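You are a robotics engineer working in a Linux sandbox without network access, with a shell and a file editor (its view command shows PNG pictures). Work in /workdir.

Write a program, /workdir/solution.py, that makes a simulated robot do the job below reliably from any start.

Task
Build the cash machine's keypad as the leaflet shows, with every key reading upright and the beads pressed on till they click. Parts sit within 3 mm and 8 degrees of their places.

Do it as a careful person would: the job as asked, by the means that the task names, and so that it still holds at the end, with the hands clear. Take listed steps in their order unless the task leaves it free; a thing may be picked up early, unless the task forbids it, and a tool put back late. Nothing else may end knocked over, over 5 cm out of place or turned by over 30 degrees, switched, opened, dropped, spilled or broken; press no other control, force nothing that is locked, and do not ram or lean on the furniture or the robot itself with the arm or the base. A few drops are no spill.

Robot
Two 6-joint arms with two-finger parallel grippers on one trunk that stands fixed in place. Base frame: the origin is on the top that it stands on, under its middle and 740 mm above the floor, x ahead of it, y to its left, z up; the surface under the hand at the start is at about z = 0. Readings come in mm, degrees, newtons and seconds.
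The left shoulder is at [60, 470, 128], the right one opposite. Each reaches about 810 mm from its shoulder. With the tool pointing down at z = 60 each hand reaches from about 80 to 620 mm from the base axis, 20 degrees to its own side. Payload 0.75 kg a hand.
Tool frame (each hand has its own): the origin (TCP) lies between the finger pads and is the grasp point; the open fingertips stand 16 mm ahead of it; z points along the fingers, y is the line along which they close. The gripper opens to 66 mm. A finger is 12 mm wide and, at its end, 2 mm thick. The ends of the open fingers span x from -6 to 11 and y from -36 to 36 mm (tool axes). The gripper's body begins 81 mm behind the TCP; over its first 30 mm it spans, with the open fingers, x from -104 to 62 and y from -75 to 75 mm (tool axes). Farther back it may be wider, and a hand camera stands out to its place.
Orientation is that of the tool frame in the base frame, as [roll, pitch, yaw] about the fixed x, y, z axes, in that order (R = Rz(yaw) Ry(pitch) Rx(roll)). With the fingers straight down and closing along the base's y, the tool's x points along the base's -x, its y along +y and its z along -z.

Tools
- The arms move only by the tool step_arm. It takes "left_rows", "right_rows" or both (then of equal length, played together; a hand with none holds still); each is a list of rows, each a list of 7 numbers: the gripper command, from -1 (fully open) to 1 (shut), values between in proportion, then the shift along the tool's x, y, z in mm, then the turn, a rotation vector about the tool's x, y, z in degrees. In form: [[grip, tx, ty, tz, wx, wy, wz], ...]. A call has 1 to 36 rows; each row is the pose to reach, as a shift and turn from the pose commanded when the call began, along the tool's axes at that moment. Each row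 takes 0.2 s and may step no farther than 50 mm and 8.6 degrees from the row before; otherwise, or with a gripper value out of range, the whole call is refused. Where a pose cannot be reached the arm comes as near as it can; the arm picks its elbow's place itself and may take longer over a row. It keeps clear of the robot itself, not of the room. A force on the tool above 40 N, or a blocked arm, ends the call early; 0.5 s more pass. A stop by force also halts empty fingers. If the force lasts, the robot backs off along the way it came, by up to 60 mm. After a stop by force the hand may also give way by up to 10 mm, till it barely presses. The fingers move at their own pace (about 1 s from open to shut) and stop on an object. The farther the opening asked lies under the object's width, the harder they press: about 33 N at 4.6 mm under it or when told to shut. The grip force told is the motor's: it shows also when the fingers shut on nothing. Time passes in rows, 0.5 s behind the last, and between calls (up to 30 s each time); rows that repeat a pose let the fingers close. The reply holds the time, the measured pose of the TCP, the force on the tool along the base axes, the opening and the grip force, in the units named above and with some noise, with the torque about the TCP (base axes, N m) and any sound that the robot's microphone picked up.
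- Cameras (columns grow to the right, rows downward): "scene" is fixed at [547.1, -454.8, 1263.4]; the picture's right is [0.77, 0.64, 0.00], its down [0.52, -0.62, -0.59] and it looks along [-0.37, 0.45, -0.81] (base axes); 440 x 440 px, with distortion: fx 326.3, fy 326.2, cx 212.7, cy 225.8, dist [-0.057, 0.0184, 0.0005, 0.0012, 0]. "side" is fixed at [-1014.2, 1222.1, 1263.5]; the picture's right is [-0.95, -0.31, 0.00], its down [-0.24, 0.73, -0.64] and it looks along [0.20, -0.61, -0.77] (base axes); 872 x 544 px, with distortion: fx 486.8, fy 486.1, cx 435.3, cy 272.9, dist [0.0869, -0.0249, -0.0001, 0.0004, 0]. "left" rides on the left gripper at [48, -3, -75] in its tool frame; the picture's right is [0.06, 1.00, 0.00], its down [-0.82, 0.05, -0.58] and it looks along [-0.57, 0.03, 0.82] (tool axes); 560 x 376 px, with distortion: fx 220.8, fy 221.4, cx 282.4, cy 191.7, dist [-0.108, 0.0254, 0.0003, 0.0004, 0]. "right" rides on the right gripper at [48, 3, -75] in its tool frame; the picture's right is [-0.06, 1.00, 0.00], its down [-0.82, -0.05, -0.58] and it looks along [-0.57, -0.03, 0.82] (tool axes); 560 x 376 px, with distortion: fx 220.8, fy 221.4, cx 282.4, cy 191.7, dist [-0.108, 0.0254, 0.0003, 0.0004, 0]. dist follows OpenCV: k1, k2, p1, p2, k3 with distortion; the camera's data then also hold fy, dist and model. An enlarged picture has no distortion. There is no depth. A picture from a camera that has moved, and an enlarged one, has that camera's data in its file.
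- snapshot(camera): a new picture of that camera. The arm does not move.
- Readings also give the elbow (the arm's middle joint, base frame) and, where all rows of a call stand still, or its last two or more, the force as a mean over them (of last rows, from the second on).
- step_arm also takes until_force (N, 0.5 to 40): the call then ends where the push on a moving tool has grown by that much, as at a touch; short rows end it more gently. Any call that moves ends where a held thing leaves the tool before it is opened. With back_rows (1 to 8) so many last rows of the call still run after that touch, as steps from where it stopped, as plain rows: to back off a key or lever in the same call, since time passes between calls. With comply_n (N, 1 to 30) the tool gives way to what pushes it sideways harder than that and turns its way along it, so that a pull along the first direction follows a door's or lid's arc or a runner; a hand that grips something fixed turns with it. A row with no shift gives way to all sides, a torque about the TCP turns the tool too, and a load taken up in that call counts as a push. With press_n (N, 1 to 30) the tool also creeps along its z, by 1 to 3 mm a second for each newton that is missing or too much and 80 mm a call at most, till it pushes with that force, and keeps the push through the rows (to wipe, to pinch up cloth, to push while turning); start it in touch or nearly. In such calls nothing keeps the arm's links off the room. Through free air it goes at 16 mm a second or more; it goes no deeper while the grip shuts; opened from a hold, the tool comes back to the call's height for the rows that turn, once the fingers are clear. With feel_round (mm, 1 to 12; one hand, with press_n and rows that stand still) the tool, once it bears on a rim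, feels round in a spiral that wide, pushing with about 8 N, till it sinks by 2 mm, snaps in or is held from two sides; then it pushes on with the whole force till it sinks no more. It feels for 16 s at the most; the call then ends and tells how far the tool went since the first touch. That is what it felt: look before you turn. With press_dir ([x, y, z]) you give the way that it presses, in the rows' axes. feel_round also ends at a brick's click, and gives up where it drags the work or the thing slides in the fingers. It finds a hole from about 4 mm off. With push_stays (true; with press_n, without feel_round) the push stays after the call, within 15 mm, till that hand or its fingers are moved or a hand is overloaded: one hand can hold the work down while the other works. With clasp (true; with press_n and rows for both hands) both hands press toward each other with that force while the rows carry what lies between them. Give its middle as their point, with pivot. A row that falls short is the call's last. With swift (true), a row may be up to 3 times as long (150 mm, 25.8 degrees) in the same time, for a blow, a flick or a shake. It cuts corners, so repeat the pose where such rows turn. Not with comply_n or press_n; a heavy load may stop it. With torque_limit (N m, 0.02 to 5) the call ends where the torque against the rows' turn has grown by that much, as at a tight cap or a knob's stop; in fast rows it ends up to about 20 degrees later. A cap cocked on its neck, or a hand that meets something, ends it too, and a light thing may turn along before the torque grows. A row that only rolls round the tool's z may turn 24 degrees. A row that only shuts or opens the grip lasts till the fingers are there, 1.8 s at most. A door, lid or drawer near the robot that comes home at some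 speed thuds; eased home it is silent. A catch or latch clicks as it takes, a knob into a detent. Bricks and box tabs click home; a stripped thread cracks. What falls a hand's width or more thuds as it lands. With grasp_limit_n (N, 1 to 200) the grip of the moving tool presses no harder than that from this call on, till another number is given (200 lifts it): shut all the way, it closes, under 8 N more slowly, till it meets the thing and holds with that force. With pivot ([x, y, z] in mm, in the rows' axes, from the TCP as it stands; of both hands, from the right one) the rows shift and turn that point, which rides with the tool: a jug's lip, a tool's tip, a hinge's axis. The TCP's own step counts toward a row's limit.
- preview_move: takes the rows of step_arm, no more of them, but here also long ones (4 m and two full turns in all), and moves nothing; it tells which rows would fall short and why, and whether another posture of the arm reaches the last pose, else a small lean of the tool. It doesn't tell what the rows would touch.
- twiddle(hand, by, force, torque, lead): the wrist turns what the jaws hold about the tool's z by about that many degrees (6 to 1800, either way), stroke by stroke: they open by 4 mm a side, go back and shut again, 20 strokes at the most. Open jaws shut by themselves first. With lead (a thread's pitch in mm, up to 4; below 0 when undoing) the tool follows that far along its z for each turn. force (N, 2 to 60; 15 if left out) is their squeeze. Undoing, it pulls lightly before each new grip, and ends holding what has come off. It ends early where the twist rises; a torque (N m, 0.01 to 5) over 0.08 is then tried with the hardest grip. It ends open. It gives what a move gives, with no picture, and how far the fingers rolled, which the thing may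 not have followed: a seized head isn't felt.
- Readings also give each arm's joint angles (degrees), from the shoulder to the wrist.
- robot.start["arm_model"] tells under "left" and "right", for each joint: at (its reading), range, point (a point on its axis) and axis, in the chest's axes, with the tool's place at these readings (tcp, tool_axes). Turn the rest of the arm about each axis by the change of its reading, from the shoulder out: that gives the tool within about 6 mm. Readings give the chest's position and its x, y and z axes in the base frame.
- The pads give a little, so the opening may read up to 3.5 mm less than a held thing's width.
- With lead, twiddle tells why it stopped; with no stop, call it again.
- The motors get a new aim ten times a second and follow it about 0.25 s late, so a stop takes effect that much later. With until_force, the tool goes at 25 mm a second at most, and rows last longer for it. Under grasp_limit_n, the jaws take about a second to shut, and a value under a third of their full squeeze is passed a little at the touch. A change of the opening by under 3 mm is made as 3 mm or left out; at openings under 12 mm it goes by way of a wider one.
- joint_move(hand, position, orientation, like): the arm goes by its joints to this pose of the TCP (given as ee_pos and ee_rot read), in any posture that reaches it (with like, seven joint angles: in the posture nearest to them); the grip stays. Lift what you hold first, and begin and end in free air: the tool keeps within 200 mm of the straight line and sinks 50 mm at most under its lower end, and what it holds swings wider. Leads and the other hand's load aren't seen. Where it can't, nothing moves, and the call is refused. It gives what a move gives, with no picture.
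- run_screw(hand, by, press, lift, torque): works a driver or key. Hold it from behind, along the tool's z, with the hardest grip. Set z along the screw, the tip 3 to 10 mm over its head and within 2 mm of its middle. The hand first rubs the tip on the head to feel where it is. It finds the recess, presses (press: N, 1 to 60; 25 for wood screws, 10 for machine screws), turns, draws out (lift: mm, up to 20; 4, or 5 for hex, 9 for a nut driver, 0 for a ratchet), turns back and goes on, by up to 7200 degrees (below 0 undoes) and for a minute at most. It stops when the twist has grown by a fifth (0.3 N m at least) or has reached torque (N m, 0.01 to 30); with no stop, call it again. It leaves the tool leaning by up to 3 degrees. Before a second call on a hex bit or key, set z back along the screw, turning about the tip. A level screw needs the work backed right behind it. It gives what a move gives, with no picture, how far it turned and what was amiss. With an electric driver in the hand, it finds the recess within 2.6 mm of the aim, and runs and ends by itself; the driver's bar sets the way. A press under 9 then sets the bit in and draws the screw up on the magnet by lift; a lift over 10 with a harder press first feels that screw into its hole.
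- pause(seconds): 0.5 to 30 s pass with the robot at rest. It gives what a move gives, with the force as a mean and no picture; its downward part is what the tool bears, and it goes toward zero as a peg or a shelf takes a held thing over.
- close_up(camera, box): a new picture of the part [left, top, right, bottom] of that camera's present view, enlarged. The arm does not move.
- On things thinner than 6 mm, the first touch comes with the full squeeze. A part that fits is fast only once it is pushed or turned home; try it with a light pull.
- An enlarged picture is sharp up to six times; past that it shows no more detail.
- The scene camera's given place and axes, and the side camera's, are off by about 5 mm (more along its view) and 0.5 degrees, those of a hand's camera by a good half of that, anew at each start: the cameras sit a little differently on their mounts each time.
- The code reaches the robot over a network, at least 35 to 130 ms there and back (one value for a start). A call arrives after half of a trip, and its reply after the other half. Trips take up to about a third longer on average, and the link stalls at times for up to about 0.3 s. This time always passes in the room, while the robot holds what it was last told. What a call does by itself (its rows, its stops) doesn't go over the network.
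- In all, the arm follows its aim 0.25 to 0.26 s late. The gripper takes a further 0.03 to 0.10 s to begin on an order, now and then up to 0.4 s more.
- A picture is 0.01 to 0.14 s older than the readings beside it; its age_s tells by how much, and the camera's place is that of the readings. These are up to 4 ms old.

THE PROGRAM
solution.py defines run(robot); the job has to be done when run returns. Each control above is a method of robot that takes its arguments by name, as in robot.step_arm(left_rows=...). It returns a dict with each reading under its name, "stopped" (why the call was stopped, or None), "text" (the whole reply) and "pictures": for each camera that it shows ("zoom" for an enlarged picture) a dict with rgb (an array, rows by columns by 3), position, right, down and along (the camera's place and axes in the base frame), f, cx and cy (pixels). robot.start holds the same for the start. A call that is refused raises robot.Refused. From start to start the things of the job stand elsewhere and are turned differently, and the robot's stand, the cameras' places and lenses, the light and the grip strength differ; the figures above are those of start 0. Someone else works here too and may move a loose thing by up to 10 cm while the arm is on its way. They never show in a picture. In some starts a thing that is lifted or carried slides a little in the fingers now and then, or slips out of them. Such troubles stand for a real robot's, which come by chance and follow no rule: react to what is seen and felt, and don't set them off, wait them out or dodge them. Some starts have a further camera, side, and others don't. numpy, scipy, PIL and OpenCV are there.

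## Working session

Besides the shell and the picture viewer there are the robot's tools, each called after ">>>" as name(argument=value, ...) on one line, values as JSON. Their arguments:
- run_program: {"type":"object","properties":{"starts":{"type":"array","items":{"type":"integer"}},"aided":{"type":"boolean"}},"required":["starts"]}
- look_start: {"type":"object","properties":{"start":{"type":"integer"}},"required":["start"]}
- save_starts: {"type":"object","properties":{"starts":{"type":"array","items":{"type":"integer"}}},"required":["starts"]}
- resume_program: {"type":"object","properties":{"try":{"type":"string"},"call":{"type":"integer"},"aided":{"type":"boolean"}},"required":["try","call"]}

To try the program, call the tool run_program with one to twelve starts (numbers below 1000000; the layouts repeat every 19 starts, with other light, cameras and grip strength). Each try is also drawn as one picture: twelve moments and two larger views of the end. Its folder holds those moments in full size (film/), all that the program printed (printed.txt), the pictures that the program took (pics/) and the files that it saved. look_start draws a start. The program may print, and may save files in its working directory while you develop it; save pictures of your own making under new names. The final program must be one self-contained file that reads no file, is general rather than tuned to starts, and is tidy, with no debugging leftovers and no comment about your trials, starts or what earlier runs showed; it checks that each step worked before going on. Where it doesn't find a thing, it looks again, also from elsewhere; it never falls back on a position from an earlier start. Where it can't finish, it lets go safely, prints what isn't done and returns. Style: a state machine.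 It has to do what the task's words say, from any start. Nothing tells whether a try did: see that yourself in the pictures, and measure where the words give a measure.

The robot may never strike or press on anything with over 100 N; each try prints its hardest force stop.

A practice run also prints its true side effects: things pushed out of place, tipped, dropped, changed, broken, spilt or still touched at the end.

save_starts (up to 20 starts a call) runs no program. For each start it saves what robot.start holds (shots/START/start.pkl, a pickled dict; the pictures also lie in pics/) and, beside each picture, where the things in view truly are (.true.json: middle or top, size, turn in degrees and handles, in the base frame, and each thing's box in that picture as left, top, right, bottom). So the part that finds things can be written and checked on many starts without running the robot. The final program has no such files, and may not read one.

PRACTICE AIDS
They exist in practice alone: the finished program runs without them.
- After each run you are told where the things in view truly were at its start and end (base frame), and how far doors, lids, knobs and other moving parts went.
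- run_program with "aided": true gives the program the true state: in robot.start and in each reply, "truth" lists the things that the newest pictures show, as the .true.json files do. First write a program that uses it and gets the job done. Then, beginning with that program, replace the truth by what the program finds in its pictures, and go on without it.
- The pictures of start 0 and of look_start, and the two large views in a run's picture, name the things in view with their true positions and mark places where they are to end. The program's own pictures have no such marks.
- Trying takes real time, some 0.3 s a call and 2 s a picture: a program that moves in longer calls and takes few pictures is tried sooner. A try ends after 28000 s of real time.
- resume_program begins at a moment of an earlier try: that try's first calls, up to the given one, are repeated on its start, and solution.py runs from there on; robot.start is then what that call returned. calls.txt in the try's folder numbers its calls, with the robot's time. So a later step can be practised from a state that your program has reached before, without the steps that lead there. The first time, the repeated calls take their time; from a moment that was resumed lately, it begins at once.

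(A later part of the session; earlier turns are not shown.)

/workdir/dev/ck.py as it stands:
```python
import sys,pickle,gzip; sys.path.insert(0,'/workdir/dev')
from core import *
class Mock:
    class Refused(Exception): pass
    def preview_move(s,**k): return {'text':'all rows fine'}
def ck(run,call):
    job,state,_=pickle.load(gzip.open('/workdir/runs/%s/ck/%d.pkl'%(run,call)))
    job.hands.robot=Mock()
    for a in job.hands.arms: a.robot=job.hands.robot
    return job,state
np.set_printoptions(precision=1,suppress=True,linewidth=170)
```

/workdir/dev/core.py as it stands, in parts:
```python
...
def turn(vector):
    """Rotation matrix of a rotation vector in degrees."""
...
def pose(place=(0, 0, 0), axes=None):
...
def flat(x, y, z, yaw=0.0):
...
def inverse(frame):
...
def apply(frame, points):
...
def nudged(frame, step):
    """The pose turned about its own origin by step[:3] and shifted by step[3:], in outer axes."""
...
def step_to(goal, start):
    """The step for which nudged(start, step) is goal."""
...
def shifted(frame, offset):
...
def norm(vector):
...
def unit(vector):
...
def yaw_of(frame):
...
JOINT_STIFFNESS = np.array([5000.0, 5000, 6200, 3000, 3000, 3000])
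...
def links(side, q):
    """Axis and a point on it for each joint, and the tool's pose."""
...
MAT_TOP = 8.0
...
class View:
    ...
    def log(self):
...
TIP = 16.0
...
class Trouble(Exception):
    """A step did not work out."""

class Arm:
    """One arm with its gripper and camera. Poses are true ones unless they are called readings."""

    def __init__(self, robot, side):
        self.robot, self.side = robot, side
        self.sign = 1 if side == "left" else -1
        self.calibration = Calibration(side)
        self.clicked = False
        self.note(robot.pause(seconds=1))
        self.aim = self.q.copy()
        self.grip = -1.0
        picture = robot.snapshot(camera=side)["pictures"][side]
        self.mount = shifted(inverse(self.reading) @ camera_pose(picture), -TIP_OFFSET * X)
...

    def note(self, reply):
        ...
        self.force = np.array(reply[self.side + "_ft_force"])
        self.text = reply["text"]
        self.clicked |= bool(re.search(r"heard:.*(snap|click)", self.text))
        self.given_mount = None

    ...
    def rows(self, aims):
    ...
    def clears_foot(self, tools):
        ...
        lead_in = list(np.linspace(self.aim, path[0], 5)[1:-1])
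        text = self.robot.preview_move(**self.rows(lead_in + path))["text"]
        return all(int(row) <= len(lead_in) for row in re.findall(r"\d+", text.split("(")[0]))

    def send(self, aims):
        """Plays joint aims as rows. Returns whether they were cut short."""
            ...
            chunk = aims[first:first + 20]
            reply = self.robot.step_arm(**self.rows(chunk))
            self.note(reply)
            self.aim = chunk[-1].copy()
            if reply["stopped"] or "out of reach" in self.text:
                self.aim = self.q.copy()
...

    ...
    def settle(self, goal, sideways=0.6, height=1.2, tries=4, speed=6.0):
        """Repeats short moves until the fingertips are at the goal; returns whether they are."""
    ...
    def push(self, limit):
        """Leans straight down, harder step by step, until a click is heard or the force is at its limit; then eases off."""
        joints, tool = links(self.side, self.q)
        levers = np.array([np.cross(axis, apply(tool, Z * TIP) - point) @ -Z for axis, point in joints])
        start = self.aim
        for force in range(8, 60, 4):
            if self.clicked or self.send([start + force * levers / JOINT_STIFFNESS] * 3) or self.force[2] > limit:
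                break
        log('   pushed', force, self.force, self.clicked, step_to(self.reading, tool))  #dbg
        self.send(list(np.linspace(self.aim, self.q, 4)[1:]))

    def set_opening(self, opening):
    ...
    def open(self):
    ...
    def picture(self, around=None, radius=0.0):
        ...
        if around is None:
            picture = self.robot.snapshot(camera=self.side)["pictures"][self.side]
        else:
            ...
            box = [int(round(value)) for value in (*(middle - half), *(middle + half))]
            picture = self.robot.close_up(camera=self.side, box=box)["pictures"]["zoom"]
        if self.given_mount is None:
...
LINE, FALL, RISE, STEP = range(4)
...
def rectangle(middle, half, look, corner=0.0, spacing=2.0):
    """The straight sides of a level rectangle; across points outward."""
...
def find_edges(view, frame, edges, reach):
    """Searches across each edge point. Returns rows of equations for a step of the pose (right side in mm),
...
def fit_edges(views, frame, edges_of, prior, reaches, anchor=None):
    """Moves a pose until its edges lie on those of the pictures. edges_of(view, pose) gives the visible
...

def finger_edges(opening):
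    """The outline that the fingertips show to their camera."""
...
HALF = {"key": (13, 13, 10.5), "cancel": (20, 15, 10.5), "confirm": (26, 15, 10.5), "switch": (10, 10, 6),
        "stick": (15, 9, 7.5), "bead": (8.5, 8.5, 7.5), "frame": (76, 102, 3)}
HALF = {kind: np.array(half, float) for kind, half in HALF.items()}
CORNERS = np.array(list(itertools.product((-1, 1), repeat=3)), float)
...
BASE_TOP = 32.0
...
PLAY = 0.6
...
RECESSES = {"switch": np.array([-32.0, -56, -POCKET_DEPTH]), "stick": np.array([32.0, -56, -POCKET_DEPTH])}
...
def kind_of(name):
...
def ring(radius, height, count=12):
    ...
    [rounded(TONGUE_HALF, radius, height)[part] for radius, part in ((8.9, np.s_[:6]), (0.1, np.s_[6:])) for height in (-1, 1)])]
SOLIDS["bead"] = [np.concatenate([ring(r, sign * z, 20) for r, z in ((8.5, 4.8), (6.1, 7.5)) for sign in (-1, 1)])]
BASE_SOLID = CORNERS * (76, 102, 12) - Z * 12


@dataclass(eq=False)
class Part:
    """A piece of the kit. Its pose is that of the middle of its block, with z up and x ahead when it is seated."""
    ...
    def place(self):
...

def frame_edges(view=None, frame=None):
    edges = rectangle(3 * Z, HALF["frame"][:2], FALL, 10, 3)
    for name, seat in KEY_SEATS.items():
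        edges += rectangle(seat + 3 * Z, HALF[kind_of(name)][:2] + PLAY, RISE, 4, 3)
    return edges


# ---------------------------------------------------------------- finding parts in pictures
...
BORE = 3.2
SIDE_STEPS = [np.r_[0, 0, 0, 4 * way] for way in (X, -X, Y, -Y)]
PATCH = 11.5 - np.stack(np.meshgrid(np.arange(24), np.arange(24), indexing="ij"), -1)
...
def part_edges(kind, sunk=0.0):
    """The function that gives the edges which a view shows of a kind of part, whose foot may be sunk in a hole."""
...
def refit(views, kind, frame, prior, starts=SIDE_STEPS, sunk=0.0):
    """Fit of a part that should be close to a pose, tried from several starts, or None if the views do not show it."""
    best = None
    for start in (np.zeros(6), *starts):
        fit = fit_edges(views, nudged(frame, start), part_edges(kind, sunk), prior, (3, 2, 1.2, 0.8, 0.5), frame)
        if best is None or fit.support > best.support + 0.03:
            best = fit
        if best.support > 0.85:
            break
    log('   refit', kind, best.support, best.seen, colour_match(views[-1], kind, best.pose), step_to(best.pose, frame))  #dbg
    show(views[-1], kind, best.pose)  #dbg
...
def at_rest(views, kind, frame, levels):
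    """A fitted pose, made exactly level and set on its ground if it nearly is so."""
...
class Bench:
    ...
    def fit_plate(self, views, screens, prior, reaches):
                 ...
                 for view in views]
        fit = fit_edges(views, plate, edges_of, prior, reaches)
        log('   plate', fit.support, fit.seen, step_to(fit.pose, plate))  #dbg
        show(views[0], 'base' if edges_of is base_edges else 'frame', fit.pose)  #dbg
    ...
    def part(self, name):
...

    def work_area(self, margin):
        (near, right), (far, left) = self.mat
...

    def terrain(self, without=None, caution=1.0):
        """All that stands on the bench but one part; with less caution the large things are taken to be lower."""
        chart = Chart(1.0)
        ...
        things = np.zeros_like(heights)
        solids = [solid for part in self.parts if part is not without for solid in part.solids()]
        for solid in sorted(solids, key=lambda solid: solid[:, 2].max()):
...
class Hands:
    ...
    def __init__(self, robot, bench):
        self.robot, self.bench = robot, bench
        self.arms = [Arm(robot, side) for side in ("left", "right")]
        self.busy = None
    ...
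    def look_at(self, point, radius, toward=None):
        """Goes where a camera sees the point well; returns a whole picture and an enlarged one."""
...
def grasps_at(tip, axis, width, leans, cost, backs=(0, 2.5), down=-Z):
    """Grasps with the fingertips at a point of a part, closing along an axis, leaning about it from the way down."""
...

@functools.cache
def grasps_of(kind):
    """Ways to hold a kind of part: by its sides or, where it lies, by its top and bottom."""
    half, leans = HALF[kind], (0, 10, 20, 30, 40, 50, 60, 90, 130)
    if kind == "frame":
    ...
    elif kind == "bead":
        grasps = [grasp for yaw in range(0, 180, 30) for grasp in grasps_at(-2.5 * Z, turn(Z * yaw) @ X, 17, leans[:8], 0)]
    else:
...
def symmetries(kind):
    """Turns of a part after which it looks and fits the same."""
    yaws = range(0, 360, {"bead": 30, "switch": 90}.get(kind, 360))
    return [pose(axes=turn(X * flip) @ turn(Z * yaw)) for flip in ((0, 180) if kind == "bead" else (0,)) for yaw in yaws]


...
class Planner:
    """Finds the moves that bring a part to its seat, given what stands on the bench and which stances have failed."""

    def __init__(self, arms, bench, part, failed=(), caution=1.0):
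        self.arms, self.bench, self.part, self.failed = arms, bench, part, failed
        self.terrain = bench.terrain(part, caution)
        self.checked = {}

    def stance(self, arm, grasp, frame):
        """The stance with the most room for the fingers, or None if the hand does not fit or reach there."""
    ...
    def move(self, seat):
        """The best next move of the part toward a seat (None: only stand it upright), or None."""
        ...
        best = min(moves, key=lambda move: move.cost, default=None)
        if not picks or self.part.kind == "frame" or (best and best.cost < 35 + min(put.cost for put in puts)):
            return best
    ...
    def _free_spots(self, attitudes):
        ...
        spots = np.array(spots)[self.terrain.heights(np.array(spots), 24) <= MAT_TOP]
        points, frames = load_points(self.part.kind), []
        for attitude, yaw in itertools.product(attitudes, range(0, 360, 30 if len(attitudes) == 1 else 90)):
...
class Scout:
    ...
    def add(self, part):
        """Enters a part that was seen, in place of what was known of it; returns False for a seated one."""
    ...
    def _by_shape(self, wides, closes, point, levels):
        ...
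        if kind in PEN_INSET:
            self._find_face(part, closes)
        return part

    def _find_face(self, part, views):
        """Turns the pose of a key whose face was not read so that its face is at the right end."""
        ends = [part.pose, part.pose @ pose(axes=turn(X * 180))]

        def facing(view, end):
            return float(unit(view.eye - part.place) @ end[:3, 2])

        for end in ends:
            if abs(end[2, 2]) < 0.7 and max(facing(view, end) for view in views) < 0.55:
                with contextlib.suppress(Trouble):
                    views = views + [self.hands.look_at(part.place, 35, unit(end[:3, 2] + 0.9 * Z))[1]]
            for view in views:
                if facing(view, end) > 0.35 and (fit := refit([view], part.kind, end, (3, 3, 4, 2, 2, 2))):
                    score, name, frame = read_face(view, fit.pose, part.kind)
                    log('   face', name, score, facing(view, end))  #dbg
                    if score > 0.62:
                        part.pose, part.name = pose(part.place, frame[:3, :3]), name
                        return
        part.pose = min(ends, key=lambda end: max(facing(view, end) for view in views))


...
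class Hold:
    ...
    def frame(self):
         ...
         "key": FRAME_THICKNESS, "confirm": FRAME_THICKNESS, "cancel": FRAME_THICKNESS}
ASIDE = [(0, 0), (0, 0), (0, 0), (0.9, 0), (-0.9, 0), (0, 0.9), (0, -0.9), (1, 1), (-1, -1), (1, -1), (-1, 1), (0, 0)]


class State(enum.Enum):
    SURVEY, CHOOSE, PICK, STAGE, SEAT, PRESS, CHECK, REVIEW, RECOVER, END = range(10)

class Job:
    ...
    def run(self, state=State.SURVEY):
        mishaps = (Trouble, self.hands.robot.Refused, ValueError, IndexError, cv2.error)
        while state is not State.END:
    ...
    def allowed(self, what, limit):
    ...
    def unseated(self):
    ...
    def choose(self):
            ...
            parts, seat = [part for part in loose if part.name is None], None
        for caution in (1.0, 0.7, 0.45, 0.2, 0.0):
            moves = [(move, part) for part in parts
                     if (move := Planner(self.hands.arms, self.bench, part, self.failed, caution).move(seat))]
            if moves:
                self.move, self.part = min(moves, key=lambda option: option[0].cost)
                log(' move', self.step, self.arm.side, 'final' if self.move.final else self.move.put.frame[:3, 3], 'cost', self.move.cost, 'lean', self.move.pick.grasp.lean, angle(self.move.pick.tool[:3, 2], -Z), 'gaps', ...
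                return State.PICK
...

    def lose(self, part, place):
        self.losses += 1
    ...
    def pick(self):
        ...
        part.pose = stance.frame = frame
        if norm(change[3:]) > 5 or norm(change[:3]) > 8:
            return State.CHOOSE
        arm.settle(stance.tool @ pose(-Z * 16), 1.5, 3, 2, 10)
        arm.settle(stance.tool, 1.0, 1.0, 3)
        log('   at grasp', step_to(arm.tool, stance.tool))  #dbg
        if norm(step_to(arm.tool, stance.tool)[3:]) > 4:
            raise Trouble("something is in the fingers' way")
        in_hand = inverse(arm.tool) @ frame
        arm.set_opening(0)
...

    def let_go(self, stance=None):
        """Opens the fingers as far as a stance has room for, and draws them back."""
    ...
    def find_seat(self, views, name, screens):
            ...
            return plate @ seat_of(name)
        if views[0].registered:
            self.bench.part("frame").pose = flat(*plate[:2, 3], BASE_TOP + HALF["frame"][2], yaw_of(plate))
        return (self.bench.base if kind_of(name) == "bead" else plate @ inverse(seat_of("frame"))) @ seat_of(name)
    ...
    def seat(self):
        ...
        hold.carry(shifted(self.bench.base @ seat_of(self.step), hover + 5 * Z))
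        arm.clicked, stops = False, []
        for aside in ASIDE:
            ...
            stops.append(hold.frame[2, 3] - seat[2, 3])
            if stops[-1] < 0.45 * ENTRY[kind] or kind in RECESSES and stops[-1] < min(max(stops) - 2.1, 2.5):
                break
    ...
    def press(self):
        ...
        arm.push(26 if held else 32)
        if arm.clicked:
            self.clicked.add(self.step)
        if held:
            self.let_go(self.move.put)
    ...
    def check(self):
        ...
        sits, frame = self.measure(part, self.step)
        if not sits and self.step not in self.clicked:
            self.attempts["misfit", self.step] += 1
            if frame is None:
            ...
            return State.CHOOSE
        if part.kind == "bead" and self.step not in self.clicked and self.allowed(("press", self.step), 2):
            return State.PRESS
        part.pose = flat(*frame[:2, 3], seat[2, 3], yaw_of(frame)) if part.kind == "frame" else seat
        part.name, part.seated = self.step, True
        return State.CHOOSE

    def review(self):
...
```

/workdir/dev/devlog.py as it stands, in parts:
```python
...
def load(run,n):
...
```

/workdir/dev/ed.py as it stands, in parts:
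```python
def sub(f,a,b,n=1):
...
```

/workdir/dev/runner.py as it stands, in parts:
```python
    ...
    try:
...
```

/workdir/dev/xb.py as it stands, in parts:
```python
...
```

```bash
cd /workdir; cat dev/q5.py; cat src/i_plan.py; grep -n "JOINT_STIFFNESS" src/*.py | head -2; sed -n 1,30p src/a_geom.py; grep -n -B12 -A6 "pop" runs/019_start14/log.txt | cut -c1-170 | head -40
```

```text
from ck import *
from devlog import load
import os,re
from scipy.ndimage import median_filter
def mk(hole,pen,d=15.0):
    e=rectangle(3*Z,HALF["frame"][:2],FALL,10,3)
    for name,seat in KEY_SEATS.items():
        if hole or not name.isdigit(): e+=rectangle(seat+3*Z,HALF[kind_of(name)][:2]+PLAY,RISE,4,3)
        if pen and name.isdigit(): e+=rectangle(seat+3*Z,np.array([d,d]),LINE,4,3)
    return e
V={'hole':mk(1,0),'pen':mk(0,1),'both':mk(1,1),'pen15.3':mk(0,1,15.3),'pen14.7':mk(0,1,14.7)}
tot={k:[] for k in V}
for run in sys.argv[1:]:
    L=open('/workdir/runs/%s/log.txt'%run).read()
    job,_=ck(run,max(int(f[:-4]) for f in os.listdir('/workdir/runs/%s/ck'%run))); a=job.bench.base@seat_of('frame')
    R={k:[] for k in V}
    for m in re.finditer(r'plate ([\d.]+) ([\d.]+).*\n\s+pic (\d+)',L):
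        v,k,f=load(run,m[3])
        if k!='frame' or float(m[2])<0.1: continue
        for n,e in V.items():
            fits=[fit_edges([v],nudged(a,np.r_[0,0,0,s,0]),lambda *_:e,(0.1,0.1,0.4,1.5,1.5,0.5),(2.5,1.5,0.8,0.5),a) for s in ((0,0),)]
            b=max(fits,key=lambda f:f.support); R[n].append((b.support,*step_to(b.pose,a)[3:5]))
    ref=median_filter(np.median([np.array(r)[:,1:] for r in R.values()],0),(9,1),mode='nearest')
    for n in V:
        r=np.array(R[n]); d=r[:,1:]-ref; tot[n]+=list(np.c_[r[:,0],d])
for n,t in tot.items():
    t=np.array(t); e=np.linalg.norm(t[:,1:],axis=1)
    print(n,len(t),'support %.2f p10 %.2f'%(t[:,0].mean(),np.percentile(t[:,0],10)),'bias %.2f %.2f'%tuple(np.median(t[:,1:],0)),'err med %.2f p90 %.2f  >1: %d >1.5: %d'%(np.median(e),np.percentile(e,90),(e>1).sum(),(e>1.5).sum()))

# ---------------------------------------------------------------- planning ways and viewpoints

TRAVEL_FLOOR, UNKNOWN_FLOOR = 30.0, 130.0
STANDOFF = 40.0


@functools.lru_cache(maxsize=256)
def hand_points(opening):
    """Points on the fingertips, and on the rest of the hand."""
    return (finger_points(opening, (0, 3, 6, 10, 15, 21, 28)),
            np.concatenate([finger_points(opening, (36, 45, 55, 66, 78)), HAND_BODY]))


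def route(arm, goal, terrain, load, floor):
    """Legs of a joint path that keeps the hand and its load just over the terrain, or None."""
    points = np.concatenate([*hand_points(arm.opening), load])
    end = arm.joints(goal)[0]
    count = int(max(np.abs(end - arm.q)[:3].max() / 1.3, np.abs(end - arm.q)[3:].max() / 6)) + 3
    readings = [tool_at(arm.side, q) for q in np.linspace(arm.q, end, count)]
    errors = np.linspace(arm.calibration.error(readings[0]), arm.calibration.error(readings[-1]), count)
    tools = np.array([nudged(reading, error) for reading, error in zip(readings, errors)])
    tools[:, 2, 3] = np.linspace(tools[0, 2, 3], tools[-1, 2, 3], count)
    strides = [norm(step[3:5]) + norm(step[:3]) for step in map(step_to, tools[1:], tools)]
    way = np.r_[0, np.cumsum(strides)]
    bulge = np.sin(np.linspace(0, np.pi, count))[:, None].clip(0) ** 0.7
    inward = unit((SHOULDER[arm.side] - tools[count // 2, :3, 3]) * (1, 1, 0))
    for spread, margin in ((12, 11), (7, 7), (3, 3)):
        ways = []
        for detour in (0 * X, -45 * X, 45 * X, 50 * inward, -100 * X, 120 * inward):
            places = tools[:, :3, 3] + bulge * detour
            swept = np.einsum("nij,mj->nmi", tools[:, :3, :3], points) + places[:, None]
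            need = places[:, 2] + np.maximum(margin - terrain.clearance(swept, spread, floor), 0)
            lift = (need - places[:, 2] - 0.8 * np.abs(way[:, None] - way)).max(1).clip(0)
            places[:, 2] += lift
            ways.append((lift.max() + 0.3 * norm(detour), places))
        for _, places in sorted(ways, key=lambda option: option[0]):
            readings = np.array([nudged(pose(place, tool[:3, :3]), -error) for place, tool, error in zip(places, tools, errors)])
            path, stretch = joints_for(arm.side, readings)
            rooms, guards = room(arm.side, path, stretch), foot_room(arm.side, readings)
            least = min(0.0, rooms[0] if places[0, 2] < tools[0, 2, 3] + 1 else 0.0) - 0.7
            if rooms.min() > least and guards.min() > min(20, *foot_room(arm.side, tools[[0, -1]])) - 6 \
                    and np.abs(np.diff(path, axis=0)).max() < 45:
                legs = [list(np.linspace(arm.q, path[0], 5)[1:]), list(path[1:]), list(np.linspace(path[-1], end, 5)[1:])]
                if places[-1, 2] < tools[-1, 2, 3] + 4:
                    legs[1:] = [legs[1] + [end]]
                return legs if places[0, 2] > tools[0, 2, 3] + 4 else legs[1:]
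    return None


def viewpoints(arms, point, terrain, toward=None, busy=None):
    """Arms and tool poses from which a camera sees the point well, the best first.
    The camera lies in the direction toward, or steeply above."""
    options = []
    for arm, yaw, lean in itertools.product(arms, range(0, 360, 30), (-20, 0, 20, 35)):
        axes = turn(Z * yaw) @ turn(Y * -lean) @ DOWN
        for aside, distance in ((0, 75), (-50, 70), (40, 75), (0, 125), (-70, 120), (-100, 190), (0, 200)):
            tool = pose(point - axes @ (aside, 0, distance), axes)
            q, stretch = joints_for(arm.side, tool)
            if room(arm.side, q, stretch) > 0 and foot_room(arm.side, tool) > 25:
                sight = apply(tool, arm.mount[:3, 3]) - point
                off = abs(angle(sight, Z) - 20) if toward is None else angle(sight, toward)
                cost = off + 0.12 * norm(sight) + 0.05 * np.abs(q - arm.q).max() + 0.1 * abs(lean)
                options.append((cost + (0 if arm is busy else 12), arm, tool))
    points = np.concatenate(hand_points(FULL_OPENING))
    for _, arm, tool in sorted(options, key=lambda option: option[0]):
        ray = np.linspace(point + 10 * Z, apply(tool, arm.mount[:3, 3]), 12)[3:]
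        if terrain.clearance(apply(tool, points), 12, TRAVEL_FLOOR) > 14 and terrain.clearance(ray, 0) > 0 \
                and arm.room(tool) > 2:
            yield arm, tool
src/b_kin.py:11:JOINT_STIFFNESS = np.array([5000.0, 5000, 6200, 3000, 3000, 3000])
src/d_arm.py:253:            if self.clicked or self.send([start + force * levers / JOINT_STIFFNESS] * 3) or self.force[2] > limit:
"""Builds the cardboard keypad: switch, stick, frame, beads and keys, in the leaflet's order."""
import collections
import contextlib
import copy
import enum
import functools
import itertools
import math
import re
from dataclasses import dataclass

import cv2
import numpy as np
from scipy.ndimage import gaussian_filter1d
from scipy.spatial.transform import Rotation
from devlog import log, show, checkpoint  #dbg

# ---------------------------------------------------------------- geometry (mm, degrees)

X, Y, Z = np.eye(3)


def turn(vector):
    """Rotation matrix of a rotation vector in degrees."""
    return cv2.Rodrigues(np.radians(np.asarray(vector, float)))[0]


def turn_of(matrix):
    """Rotation vector, in degrees, of a rotation matrix or a pose."""
    return Rotation.from_matrix(matrix[:3, :3]).as_rotvec(degrees=True)
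415-   in hand [-0.0 0.0 -0.3 -0.1 -0.0 1.0]
416-   plate 0.88 0.23 [0.0 0.0 0.0 0.1 0.6 0.4]
417-      pic 62 call 293
418-   miss [-0.7 0.5 0.1 -1.2 -0.8 -5.3]
419-   err left 0 2 [-0.4 -1.8 -0.0 3.2 3.8 -0.4] [-0.1 1.2 1.3]
420-   err left 0 2 [-0.4 -1.6 -0.2 2.4 0.6 -1.1] [0.3 0.1 1.5]
421-   settled True [0.0 0.2 0.0 -0.2 -0.1 -1.4]
422-   err left 1 6 [-0.5 -4.1 -0.1 2.3 -3.4 -3.2] [1.0 -1.4 4.0]
423-   down [0.6 0.4 -0.2 -1.1 1.4 -1.7] [-1.8 1.6 1.6]
424-== PRESS bead 2 call 296 t 455 cpu 56
425-   SOUND ['heard: snap']
426-   pushed 32 [-1.7 3.7 19.7] True [0.5 0.4 0.1 -0.4 1.4 -5.1]
427:   SOUND ['heard: pop']
428-   err left 0 7 [-1.4 -1.1 0.0 1.8 0.4 -1.9] [-0.7 -0.2 0.9]
429-== CHECK bead 2 call 305 t 468 cpu 56
430-   glance left True [-0.0 0.0 -0.0 -0.3 0.0 -0.1] [-63.0 25.0 84.0 -7.0 58.0 34.0]
431-   plate 0.79 0.29 [0.0 0.0 -0.1 -0.1 0.1 0.5]
432-      pic 63 call 307
433-   refit bead 0.90 1.00 0.76 [1.9 0.6 0.3 0.2 -0.8 1.2]
```

```bash
cd /workdir/dev; time python3 q5.py 019_start2 019_start6 019_start8 019_start14; sed -n 1,40p ../runs/019_start14/calls.txt >/dev/null; grep -nE "^ *(29[6-9]|30[0-5])\b" ../runs/019_start14/calls.txt | cut -c1-260
```

```text
hole 231 support 0.88 p10 0.73 bias -0.00 0.00 err med 0.19 p90 0.68  >1: 13 >1.5: 9
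pen 231 support 0.91 p10 0.75 bias 0.00 0.00 err med 0.18 p90 0.66  >1: 10 >1.5: 6
both 231 support 0.89 p10 0.73 bias 0.00 0.00 err med 0.18 p90 0.67  >1: 8 >1.5: 4
pen15.3 231 support 0.89 p10 0.72 bias -0.00 -0.03 err med 0.22 p90 0.77  >1: 12 >1.5: 7
pen14.7 231 support 0.88 p10 0.71 bias 0.00 0.03 err med 0.27 p90 0.73  >1: 13 >1.5: 6
296:296 455.4 s step_arm
297:297 456.7 s step_arm
298:298 457.9 s step_arm
299:299 459.1 s step_arm
300:300 460.3 s step_arm
301:301 461.5 s step_arm
302:302 462.7 s step_arm
303:303 463.9 s step_arm
304:304 465.2 s step_arm
305:305 467.6 s step_arm
real	0m28.895s
user	0m28.563s
sys	0m0.436s
```

```bash
cd /workdir/dev; cp -r ../src /tmp/src_019; cat > /tmp/e1.py <<'E'
from ed import sub
# ear
sub('d_arm.py','''class Arm:
    """One arm with its gripper and camera. Poses are true ones unless they are called readings."""

    def __init__(self, robot, side):
        self.robot, self.side = robot, side
''','''class Link:
    """The robot's controls, with an ear for the beads: they snap when they go home and pop when they come off."""

    def __init__(self, robot):
        self.robot = robot
        self.clicked = False

    def call(self, control, **arguments):
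        reply = getattr(self.robot, control)(**arguments)
        for sound in re.findall(r"snap|click|pop", " ".join(re.findall(r"heard:.*", reply["text"]))):
            self.clicked = sound != "pop"
        return reply


class Arm:
    """One arm with its gripper and camera. Poses are true ones unless they are called readings."""

    def __init__(self, link, side):
        self.link, self.side = link, side
''')
sub('d_arm.py','''        self.clicked = False
        self.note(robot.pause(seconds=1))''','''        self.note(link.call("pause", seconds=1))''')
sub('d_arm.py','picture = robot.snapshot(camera=side)','picture = link.call("snapshot", camera=side)')
sub('d_arm.py','''        self.text = reply["text"]
        self.clicked |= bool(re.search(r"heard:.*(snap|click)", self.text))
''','')
sub('d_arm.py','self.robot.preview_move(**self.rows(lead_in + path))','self.link.call("preview_move", **self.rows(lead_in + path))')
sub('d_arm.py','self.robot.step_arm(**self.rows(chunk))','self.link.call("step_arm", **self.rows(chunk))')
sub('d_arm.py','"out of reach" in self.text','"out of reach" in reply["text"]')
sub('d_arm.py','self.robot.snapshot(camera=self.side)','self.link.call("snapshot", camera=self.side)')
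sub('d_arm.py','self.robot.close_up(camera=self.side, box=box)','self.link.call("close_up", camera=self.side, box=box)')
sub('d_arm.py','''        """Leans straight down, harder step by step, until a click is heard or the force is at its limit; then eases off."""
        joints, tool = links(self.side, self.q)
        levers = np.array([np.cross(axis, apply(tool, Z * TIP) - point) @ -Z for axis, point in joints])
        start = self.aim
        for force in range(8, 60, 4):
            if self.clicked or self.send([start + force * levers / JOINT_STIFFNESS] * 3) or self.force[2] > limit:
                break
        log('   pushed', force, self.force, self.clicked, step_to(self.reading, tool))  #dbg
        self.send(list(np.linspace(self.aim, self.q, 4)[1:]))
''','''        """Leans straight down, harder step by step, until a click is heard or the force is at its limit.
        Then it eases off, but not so far that it could pull on what it holds."""
        joints, tool = links(self.side, self.q)
        give = np.array([np.cross(axis, apply(tool, Z * TIP) - point) @ -Z for axis, point in joints]) / JOINT_STIFFNESS
        start = self.aim
        for force in range(8, 60, 4):
            if self.link.clicked or self.send([start + force * give] * 3) or self.force[2] > limit:
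                break
        log('   pushed', force, self.force, self.link.clicked, step_to(self.reading, tool))  #dbg
        self.send(list(np.linspace(self.aim, self.q + 7 * give, 4)[1:]))
''')
sub('j_hands.py','''        self.robot, self.bench = robot, bench
        self.arms = [Arm(robot, side) for side in ("left", "right")]''','''        self.link, self.bench = Link(robot), bench
        self.arms = [Arm(self.link, side) for side in ("left", "right")]''')
sub('m_job.py','self.hands.robot.Refused','self.hands.link.robot.Refused')
# bead shape
sub('f_parts.py','''SOLIDS["bead"] = [np.concatenate([ring(r, sign * z, 20) for r, z in ((8.5, 4.8), (6.1, 7.5)) for sign in (-1, 1)])]''',
'''SOLIDS["bead"] = [np.concatenate([ring(r, z, 24) for r, z in ((5.55, 7.5), (8.45, 4.5), (8.45, -5.4), (6.9, -7.5))])]''')
sub('f_parts.py','''BASE_SOLID = CORNERS * (76, 102, 12) - Z * 12
''','''BASE_SOLID = CORNERS * (76, 102, 12) - Z * 12
OVER = pose(axes=turn(X * 180))
''')
sub('f_parts.py','''        edges += rectangle(seat + 3 * Z, HALF[kind_of(name)][:2] + PLAY, RISE, 4, 3)
''','''        edges += rectangle(seat + 3 * Z, HALF[kind_of(name)][:2] + PLAY, RISE, 4, 3)
        if name.isdigit():
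            edges += rectangle(seat + 3 * Z, (15, 15), LINE, 4, 3)
''')
sub('f_parts.py','def frame_edges(view=None, frame=None):\n    edges','@functools.cache\ndef frame_marks():\n    edges')
open('/workdir/src/f_parts.py','a').write('''

def frame_edges(view=None, frame=None):
    return frame_marks()
''')
sub('e_edges.py','''def finger_edges(opening):''','''def best_fit(views, frame, edges_of, prior, reaches, starts, enough):
    """The best of the fits that start at a pose and at these steps from it; one with enough support ends the search."""
    best = None
    for start in (np.zeros(6), *starts):
        fit = fit_edges(views, nudged(frame, start), edges_of, prior, reaches, frame)
        if best is None or fit.support > best.support + 0.03:
            best = fit
        if best.support > enough:
            break
    return best


def finger_edges(opening):''')
sub('g_find.py','''    best = None
    for start in (np.zeros(6), *starts):
        fit = fit_edges(views, nudged(frame, start), part_edges(kind, sunk), prior, (3, 2, 1.2, 0.8, 0.5), frame)
        if best is None or fit.support > best.support + 0.03:
            best = fit
        if best.support > 0.85:
            break
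''','''    best = best_fit(views, frame, part_edges(kind, sunk), prior, (3, 2, 1.2, 0.8, 0.5), starts, 0.85)
''')
sub('g_find.py','SIDE_STEPS = [np.r_[0, 0, 0, 4 * way] for way in (X, -X, Y, -Y)]','SIDE_STEPS = np.array([np.r_[0, 0, 0, 4 * way] for way in (X, -X, Y, -Y)])')
open('/workdir/src/g_find.py','a').write('''

def narrow_end(views, frame):
    """How clearly the views from a bead's side show its narrow face at the top end of a pose (below 0: at the other end)."""
    def misfit(view, end):
        edges_of = part_edges("bead")
        end = fit_edges([view], end, edges_of, (6, 6, 8, 2, 2, 2), (1.2, 0.8, 0.5)).pose
        _, miss, found, in_sight = find_edges(view, end, edges_of(view, end), 0.8)
        return math.sqrt(np.where(found & in_sight, np.minimum(miss ** 2, 0.16), 0.16).mean())

    return sum(misfit(view, frame @ OVER) - misfit(view, frame) for view in views
               if abs(unit(view.eye - frame[:3, 3]) @ frame[:3, 2]) < 0.55)
''')
sub('h_bench.py','''        fit = fit_edges(views, plate, edges_of, prior, reaches)
        log''','''        starts = [step_to(shifted(self.base, Z * (plate[2, 3] - BASE_TOP)), plate), *SIDE_STEPS / 2]
        fit = best_fit(views, plate, edges_of, prior, reaches, starts, 0.9)
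        log''')
sub('m_job.py','''        if views[0].registered:
            self.bench.part("frame").pose''','''        if views[0].registered and fit and fit.support > 0.85 and norm((plate - self.bench.base)[:2, 3]) < 2.5:
            self.bench.part("frame").pose''')
# grasps
sub('k_grasp.py','(0, 10, 20, 30, 40, 50, 60, 90, 130)','(0, 10, 20, 30, 40, 50, 60, 75, 90, 105, 117, 130, 140)')
sub('k_grasp.py','grasps_at(-2.5 * Z, turn(Z * yaw) @ X, 17, leans[:8], 0)]','grasps_at(0 * Z, turn(Z * yaw) @ X, 17, leans, 5, (-2.5, 0))]')
sub('k_grasp.py','''    yaws = range(0, 360, {"bead": 30, "switch": 90}.get(kind, 360))
    return [pose(axes=turn(X * flip) @ turn(Z * yaw)) for flip in ((0, 180) if kind == "bead" else (0,)) for yaw in yaws]
''','''    return [pose(axes=turn(Z * yaw)) for yaw in range(0, 360, {"bead": 30, "switch": 90}.get(kind, 360))]
''')
sub('l_scout.py','''            self._find_face(part, closes)
        return part
''','''            self._find_face(part, closes)
        if kind == "bead" and abs(part.pose[2, 2]) < 0.7:
            self._find_top(part, closes)
        return part

    def _find_top(self, part, views):
        """Turns the pose of a bead that lies on its side so that the narrow face is at its top end."""
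        evidence = narrow_end(views, part.pose)
        for side in (1, -1):
            if abs(evidence) < 0.1:
                evidence += self.look_for_top(part.pose, side * np.cross(part.pose[:3, 2], Z) + 2 * Z)
        log('   narrow end', evidence)  #dbg
        if evidence < 0:
            part.pose = part.pose @ OVER

    def look_for_top(self, frame, toward):
        """What one more look, from a direction, tells of a bead's narrow end."""
        with contextlib.suppress(Trouble):
            views = self.hands.look_at(frame[:3, 3], 26, unit(toward))[1:]
            if fit := refit(views, "bead", frame, (5, 5, 5, 3, 3, 2)):
                return narrow_end(views, fit.pose)
        return 0.0
''')
sub('l_scout.py','part.pose @ pose(axes=turn(X * 180))]','part.pose @ OVER]')
E
python3 /tmp/e1.py 2>&1 || PYTHONPATH=. python3 /tmp/e1.py; sh build.sh; cat > q10.py <<'E'
import sys,pickle,re; sys.path.insert(0,'/workdir/dev')
from devlog import *
from core import *
B=pickle.load(open('/tmp/beads.pkl','rb')); cur=None
for run,n,a,z,up in B:
    if not 55<a<125: continue
    v,k,f=load(run,n)
    if run!=cur: print('\n'+run,end=' '); cur=run
    print('%d(%d,%.1f):%+.0f'%(n,a,up,100*narrow_end([v],f)),end=' ')
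E
python3 q10.py
```

```text
Traceback (most recent call last):
  File "/tmp/e1.py", line 1, in <module>
    from ed import sub
ModuleNotFoundError: No module named 'ed'

019_start1 20(103,-0.0):+6 
019_start13 11(86,0.0):+7 
019_start14 4(94,-0.0):+8 66(77,0.0):-8 68(84,0.1):-4 70(85,0.9):-1 
019_start3 8(88,-0.0):+6 72(78,0.0):-6 74(84,0.1):+0 76(86,0.9):-2 
019_start5 12(87,0.0):+7 84(55,1.0):+0 86(56,1.0):+0 
020_start13 15(65,1.0):-17 16(65,1.0):-10 17(66,1.0):-11 
```

```bash
cd /workdir/dev; cat > /tmp/e2.py <<'E'
from ed import sub
sub('m_job.py','SURVEY, CHOOSE, PICK, STAGE, SEAT, PRESS, CHECK, REVIEW, RECOVER, END = range(10)','SURVEY, CHOOSE, PICK, STAGE, SEAT, PRESS, CHECK, DIAGNOSE, REVIEW, RECOVER, END = range(11)')
sub('m_job.py','ASIDE = [(0, 0), (0, 0), (0, 0), (0.9, 0), (-0.9, 0), (0, 0.9), (0, -0.9), (1, 1), (-1, -1), (1, -1), (-1, 1), (0, 0)]',
'''ASIDE = [(0, 0), (0, 0), (0, 0), (0.9, 0), (-0.9, 0), (0, 0.9), (0, -0.9), (1, 1), (-1, -1), (1, -1), (-1, 1),
         (1.7, 0), (-1.7, 0), (0, 1.7), (0, -1.7), (0, 0)]''')
sub('m_job.py','''        for caution in (1.0, 0.7, 0.45, 0.2, 0.0):
            moves = [(move, part) for part in parts
                     if (move := Planner(self.hands.arms, self.bench, part, self.failed, caution).move(seat))]
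            if moves:
                self.move, self.part = min(moves, key=lambda option: option[0].cost)
''','''        strays = [part for part in self.bench.parts if self.bench.on_keypad(part)]
        if strays:
            parts, seat = (strays[:1], seat) if strays[0] in parts else (strays[:1], None)
        for caution in (1.0, 0.7, 0.45, 0.2, 0.0):
            plan = functools.partial(Planner, self.hands.arms, self.bench, failed=self.failed, caution=caution)
            moves = [(move, part) for part in parts if (move := plan(part).move(seat))] or self.clearing_moves(plan, parts, seat)
            if moves:
                self.move, self.part = min(moves, key=lambda option: option[0].cost)
''')
sub('m_job.py','''    def lose(self, part, place):''','''    def clearing_moves(self, plan, parts, seat):
        """A move that takes a neighbour away, where the neighbours are what keeps the hand from a part."""
        for part in parts:
            near = sorted((other for other in self.bench.parts if not other.seated and other.kind != "frame"
                           and 0 < norm(other.place - part.place) < 100), key=lambda other: norm(other.place - part.place))
            needed = next((count for count in range(len(near), 0, -1)[::-1] if plan(part, gone=near[:count]).move(seat)), 0)
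            for other in reversed(near[:needed]):
                if move := plan(other, avoid=part.place).move(None):
                    return [(move, other)]
        return []

    def lose(self, part, place):''')
sub('m_job.py','range(len(near), 0, -1)[::-1]','range(1, len(near) + 1)')
sub('m_job.py','''        if norm(change[3:]) > 5 or norm(change[:3]) > 8:
            return State.CHOOSE
        arm.settle(stance.tool @ pose(-Z * 16), 1.5, 3, 2, 10)
        arm.settle(stance.tool, 1.0, 1.0, 3)
        log('   at grasp', step_to(arm.tool, stance.tool))  #dbg
        if norm(step_to(arm.tool, stance.tool)[3:]) > 4:
            raise Trouble("something is in the fingers' way")
        in_hand''','''        if (norm(change[3:]) > 5 or norm(change[:3]) > 8) and self.allowed(("replan", part), 2):
            return State.CHOOSE
        self.attempts["replan", part] = 0
        self.close_in(stance)
        in_hand''')
sub('m_job.py','''    def let_go(self, stance=None):''','''    def close_in(self, stance):
        """Brings the open fingers round a part; where they meet something, once more and less wide."""
        arm = stance.arm
        for narrow in (False, True):
            arm.settle(stance.tool @ pose(-Z * 16), 1.5, 3, 2, 10)
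            if narrow:
                stance.gap = 2.3
                arm.set_opening(stance.opening)
            arm.settle(stance.tool, 1.0, 1.0, 4)
            miss = step_to(arm.tool @ pose(Z * TIP), stance.tool @ pose(Z * TIP))
            log('   at grasp', miss)  #dbg
            if norm(miss[3:5]) < 3.5 and miss[5] < 3.5:
                return
        raise Trouble("something is in the fingers' way")

    def let_go(self, stance=None):''')
sub('m_job.py','arm.clicked, stops = False, []','self.hands.link.clicked, stops = False, []')
sub('m_job.py','''            if stops[-1] < 0.45 * ENTRY[kind] or kind in RECESSES and stops[-1] < min(max(stops) - 2.1, 2.5):''',
'''            if stops[-1] < (np.clip(max(stops) - 2.1, 1.0, 2.5) if kind in RECESSES else 0.45 * ENTRY[kind]):''')
sub('m_job.py','''        if arm.clicked:
            self.clicked.add(self.step)
        if held:''','''        if held:''')
sub('m_job.py','''        if not sits and self.step not in self.clicked:
''','''        if part.kind == "bead" and self.hands.link.clicked:
            self.clicked.add(self.step)
        elif not sits:
''')
sub('m_job.py','''        if part.kind == "bead" and self.step not in self.clicked and self.allowed(("press", self.step), 2):
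            return State.PRESS
        part.pose = flat(*frame[:2, 3], seat[2, 3], yaw_of(frame)) if part.kind == "frame" else seat
        part.name, part.seated = self.step, True
        return State.CHOOSE
''','''        elif part.kind == "bead":
            part.pose = seat
            return State.DIAGNOSE
        return self.accept(flat(*frame[:2, 3], seat[2, 3], yaw_of(frame)) if part.kind == "frame" else seat)

    def accept(self, frame):
        self.part.pose, self.part.name, self.part.seated = frame, self.step, True
        return State.CHOOSE

    def diagnose(self):
        """A bead that gave no click is pressed again, unless its narrow end is down: then it has to be turned over."""
        part = self.part
        evidence = self.scout.look_for_top(part.pose, unit((part.place - self.bench.base[:3, 3]) * (1, 1, 0)) + 0.35 * Z)
        log('   narrow end', evidence)  #dbg
        if evidence > -0.04 and self.allowed(("press", self.move.put), 2):
            return State.PRESS
        if evidence < 0.04 and self.allowed(("turn", self.step), 2):
            part.pose = part.pose @ OVER
            return State.CHOOSE
        return self.accept(part.pose)
''')
sub('h_bench.py','''    def work_area(self, margin):''','''    def on_keypad(self, part):
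        """Whether a loose part lies on the base."""
        return not part.seated and bool((np.abs(apply(inverse(self.base), part.place)) < HALF["frame"])[:2].all())

    def work_area(self, margin):''')
sub('h_bench.py','''    def terrain(self, without=None, caution=1.0):
        """All that stands on the bench but one part;''','''    def terrain(self, *without, caution=1.0):
        """All that stands on the bench, without some parts;''')
sub('h_bench.py','if part is not without for solid','if part not in without for solid')
sub('k_grasp.py','''given what stands on the bench and which stances have failed."""

    def __init__(self, arms, bench, part, failed=(), caution=1.0):
        self.arms, self.bench, self.part, self.failed = arms, bench, part, failed
        self.terrain = bench.terrain(part, caution)
''','''given what stands on the bench and which stances have failed.
    It can take some parts as gone, and keep the spots on which it leaves the part far from a place."""

    def __init__(self, arms, bench, part, failed=(), caution=1.0, gone=(), avoid=None):
        self.arms, self.bench, self.part, self.failed, self.avoid = arms, bench, part, failed, avoid
        self.terrain = bench.terrain(part, *gone, caution=caution)
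''')
sub('k_grasp.py','''        points, frames = load_points''','''        if self.avoid is not None:
            spots = spots[np.linalg.norm(spots - self.avoid, axis=1) > 130]
        points, frames = load_points''')
sub('k_grasp.py','''        if not picks or self.part.kind == "frame" or''','''        if not picks or self.part.kind == "frame" or''')
E
PYTHONPATH=. python3 /tmp/e2.py; sh build.sh; python3 lint.py core.py
cat > patch.py <<'E'
def attach(job,robot):
    import core
    h=job.hands
    if not hasattr(h,'link'):
        h.link=core.Link(robot)
        for a in h.arms: a.link=h.link; del a.robot
        del h.robot
    h.link.robot=robot
E
python3 - <<'E'
import re
for f,w in (('runner.py','w'),('xb.py','w')):
    t=open(f).read(); t=re.sub(r"( +)job.hands.robot=w\n +for a in job.hands.arms: a.robot=w\n",r"\1__import__('patch').attach(job,w)\n",t); open(f,'w').write(t)
t=open('ck.py').read(); t=t.replace("    job.hands.robot=Mock()\n    for a in job.hands.arms: a.robot=job.hands.robot\n","    __import__('patch').attach(job,Mock())\n"); open('ck.py','w').write(t)
E
cat q1.py q2.py | head -30; grep -n "NO MOVE" ../runs/019_start1[03]/log.txt -B3 | grep -E "==|NO MOVE" | head
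```

```text
unused local inner finger_points
unused local outer finger_points
unused local origin rows
unused local ticks paced
unused local hull outline
unused local marks four_corners
unused local share four_corners
unused local patch read_face
unused local masks colour_match
unused local shown colour_match
unused local level shape_guesses
unused local standing fit_plate
unused local near work_area
unused local right work_area
unused local left work_area
unused local half grasps_of
unused local webs grasps_of
unused local tools stances
unused local by_grasp move
unused local right _free_spots
unused local left _free_spots
unused local frame _staged
unused local take _staged
unused local seated unseated
unused local kind choose
unused local move choose
unused globals ['run']
unused attrs ['check', 'choose', 'diagnose', 'press', 'recover', 'review', 'seat', 'stage']
self attrs never set []
from ck import *
job,st=ck('019_start13',596)
part=job.bench.part('5'); print(part.place,yaw_of(part.pose))
P=Planner(job.hands.arms,job.bench,part)
arm=job.hands.arms[1]
for g in grasps_of('key'):
    t=part.pose@g.tool; q,s=joints_for('right',t)
    if g.cost<1 and abs(g.lean)<=60: print(g.lean,t[:3,2],t[:3,0],'q',q,'room %.1f foot %.0f'%(room('right',q,s),foot_room('right',t)),'strain %.0f'%strain(arm,t),P._finger_room(arm,t,g.width))
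print([ (p.name,p.place) for p in job.bench.parts if not p.seated]); print(job.bench.mat, job.bench.base[:3,3])
from ck import *
from devlog import load
import re
L=open('/workdir/runs/019_start10/log.txt').read().split('found switch')[0]
n=re.findall(r'pic (\d+)',L)[-1]
v,k,f=load('019_start10',n); print(n,k,f)
job,st=ck('019_start10',132)
part=Part('switch',at_rest([v],'switch',f,[0,8]),'switch'); job.bench.parts.append(part); print(part.pose)
print([ (p.name,p.place) for p in job.bench.parts if not p.seated]); print(job.bench.mat, job.bench.base[:3,3])
P=Planner(job.hands.arms,job.bench,part)
picks=P.stances([part.pose@s for s in symmetries('switch')])
for s in picks: print(s.arm.side,s.grasp.lean,s.grasp.width,s.tool[:3,2],s.cost)
arm=job.hands.arms[0]
seen=set()
for sy in symmetries('switch'):
  for g in grasps_of('switch'):
    t=part.pose@sy@g.tool; q,s=joints_for('left',t)
    if g.cost in (0,15) and t[2,2]<-0.6 and tuple(t.round(1).ravel()) not in seen:
        seen.add(tuple(t.round(1).ravel()))
        body=apply(t,hand_points(g.width+10)[1]); tips=apply(t,hand_points(g.width+6)[0])
        print(g.lean,g.width,t[:3,2],t[:3,0],'q',q,'room %.1f'%(room('left',q,s)),'body %.0f tips %.1f'%(P.terrain.clearance(body,7),P.terrain.clearance(tips,1)),P._finger_room(arm,t,g.width))
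../runs/019_start10/log.txt-150-== CHOOSE None call 132 t 195 cpu 36
../runs/019_start10/log.txt:151:NO MOVE switch [array([514.37936332, 101.82792031,   9.99940446])]
../runs/019_start10/log.txt-183-== CHOOSE switch call 175 t 259 cpu 44
../runs/019_start10/log.txt:184:NO MOVE switch [array([514.43297529, 101.83898506,   9.99957789])]
../runs/019_start10/log.txt-216-== CHOOSE switch call 218 t 324 cpu 52
../runs/019_start10/log.txt:217:NO MOVE switch [array([514.43005641, 101.77004379,  10.00008972])]
../runs/019_start10/log.txt-249-== CHOOSE switch call 261 t 387 cpu 61
../runs/019_start10/log.txt:250:NO MOVE switch [array([514.32738073, 101.69084096,   9.9930004 ])]
../runs/019_start10/log.txt-282-== CHOOSE switch call 304 t 451 cpu 69
../runs/019_start10/log.txt:283:NO MOVE switch [array([514.35763067, 101.88773915,  10.00330728])]
```

```bash
cd /workdir/dev; cat > q11.py <<'E'
from ck import *
from devlog import load,D
import re,time
D.f=sys.stdout
def go(job):
    t=time.time(); s=job.choose(); print('  ->',s,job.part.name,'%.1fs'%(time.time()-t))
    return s
def chain(job,n=4):
    for _ in range(n):
        if go(job)!=State.PICK or job.move.final: break
        f=job.move.put.frame
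        job.part.pose=flat(*f[:2,3],MAT_TOP+HALF[job.part.kind][2],yaw_of(f)) if f[2,2]>.8 else f
L=open('/workdir/runs/019_start10/log.txt').read().split('found switch')[0]
v,k,f=load('019_start10',re.findall(r'pic (\d+)',L)[-1])
job,st=ck('019_start10',132)
job.bench.parts.append(Part('switch',at_rest([v],'switch',f,[0,8]),'switch')) if not job.bench.part('switch') else 0
job.attempts['search',0]=5
chain(job)
job,st=ck('019_start13',596); job.attempts['search',job.losses]=5; chain(job)
import os
for run in ('019_start13','019_start6'):
  for name in ('bead 1','bead 2','bead 3'):
    L=open('/workdir/runs/%s/log.txt'%run).read()
    c=int(re.findall(r'== CHOOSE %s call (\d+)'%name,L)[-1]); 
    if not os.path.exists('/workdir/runs/%s/ck/%d.pkl'%(run,c)): continue
    job,st=ck(run,c); job.attempts['search',job.losses]=5
    p=job.bench.part(name); print(run,name,c,st,p and p.place)
    if p: p.seated=False; p.pose=p.pose@OVER; chain(job)
E
python3 q11.py 2>&1 | cut -c1-170
```

```text
 move switch left [477.9 249.8 18.0] cost 45.45 lean 105.00 15.00 gaps 7 7 caution 1.00
  -> State.PICK switch 1.1s
 move switch left [477.9 249.8 16.8] cost 51.08 lean -60.00 30.00 gaps 7 7 caution 1.00
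  -> State.PICK switch 1.1s
 move switch left final cost 2.00 lean 0.00 0.00 gaps 7 5 caution 1.00
  -> State.PICK switch 0.5s
 move 4 right final cost 0.07 lean 0.00 0.36 gaps 7 7 caution 1.00
  -> State.PICK 4 0.8s
019_start13 bead 1 275 State.PICK [394.3 -18.8  45.5]
 move bead 1 left [397.3 60.4 16.4] cost 74.56 lean 130.00 50.00 gaps 5 7 caution 1.00
  -> State.PICK bead 1 2.1s
 move bead 1 right final cost 8.80 lean 10.00 10.00 gaps 7 5 caution 1.00
  -> State.PICK None 4.6s
019_start13 bead 2 313 State.PICK [270.3 -18.6  45.5]
 move bead 2 left [257.3 60.4 16.4] cost 74.61 lean 130.00 50.00 gaps 5 7 caution 1.00
  -> State.PICK bead 2 2.2s
 move bead 2 right [477.3 -159.6 16.4] cost 47.87 lean 105.00 15.00 gaps 7 7 caution 1.00
  -> State.PICK None 4.4s
 move bead 2 right [237.3 80.4 17.4] cost 54.17 lean -60.00 30.00 gaps 7 7 caution 1.00
  -> State.PICK bead 2 5.0s
 move bead 2 left final cost 4.23 lean 0.00 0.00 gaps 7 5 caution 1.00
  -> State.PICK bead 2 4.7s
019_start13 bead 3 415 State.PICK [ 332.1 -201.7   45.5]
 move bead 3 right [277.3 -279.6 16.4] cost 74.25 lean -140.00 40.00 gaps 5 7 caution 1.00
  -> State.PICK bead 3 1.9s
 move bead 3 right [277.3 -279.6 17.4] cost 51.02 lean -60.00 30.00 gaps 7 7 caution 1.00
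  -> State.PICK bead 3 1.5s
 move bead 3 right final cost 2.00 lean 0.00 0.00 gaps 7 5 caution 1.00
  -> State.PICK bead 3 1.5s
019_start6 bead 1 321 State.PICK [349.   81.6  45.5]
 move bead 1 left [392.1 141.2 16.4] cost 74.46 lean 130.00 50.00 gaps 5 7 caution 1.00
  -> State.PICK bead 1 2.0s
 move bead 1 right final cost 21.20 lean -20.00 20.00 gaps 7 5 caution 1.00
  -> State.PICK None 4.5s
019_start6 bead 2 357 State.PICK [225.   81.8  45.5]
 move bead 2 left [252.1 221.2 16.4] cost 75.16 lean -140.00 40.00 gaps 5 7 caution 1.00
  -> State.PICK bead 2 2.1s
 move bead 2 left final cost 21.20 lean -20.00 20.00 gaps 7 5 caution 1.00
  -> State.PICK None 3.4s
019_start6 bead 3 388 State.CHOOSE [ 286.7 -101.3   45.5]
 move bead 3 left [412.1 141.2 16.4] cost 79.46 lean -140.00 40.00 gaps 5 7 caution 1.00
  -> State.PICK bead 3 2.2s
 move bead 3 left [432.1 -58.8 17.4] cost 64.73 lean 60.00 30.00 gaps 7 7 caution 1.00
  -> State.PICK bead 3 1.9s
 move bead 3 right final cost 2.00 lean 0.00 0.00 gaps 7 5 caution 1.00
  -> State.PICK bead 3 1.5s
```

```bash
cd /workdir/dev; grep -n "NO MOVE" -B1 ../runs/019_start13/log.txt | head -4; cat > q12.py <<'E'
exec(open('q11.py').read().split("L=open")[0])
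L=open('/workdir/runs/019_start13/log.txt').read()
c=int(re.findall(r'call (\d+) t \d+ cpu \d+\nNO MOVE',L)[0])
job,st=ck('019_start13',c); job.attempts['search',job.losses]=5; print(st,job.unseated()[0],[p.name for p in job.bench.parts if not p.seated])
if job.unseated()[0]=='4': job.bench.part('4').seated=True
if not job.bench.part('5'): job.bench.parts.append(ck('019_start13',596)[0].bench.part('5'))
chain(job,5)
E
python3 q12.py | cut -c1-170
```

```text
837-== CHOOSE 4 call 604 t 810 cpu 78
838:NO MOVE 5 [array([ 201.12084163, -471.88637258,   10.5064289 ])]
--
971-== CHOOSE 5 call 749 t 1039 cpu 101
State.SURVEY 5 ['7', 'confirm', '9', 'cancel', '6', '8']
 move 5 right [237.3 -339.6 18.5] cost 39.73 lean 20.00 3.26 gaps 7 7 caution 1.00
  -> State.PICK confirm 1.5s
 move 5 right final cost 20.91 lean 10.00 10.00 gaps 7 3 caution 1.00
  -> State.PICK 5 0.4s
```

```bash
cd /workdir; cat > solution.py <<'E'
import sys
sys.path.insert(0,'/workdir/dev')
import runner
def run(robot): runner.run(robot,resume=("019_start13",349))
E
```

```text
(no output)
```

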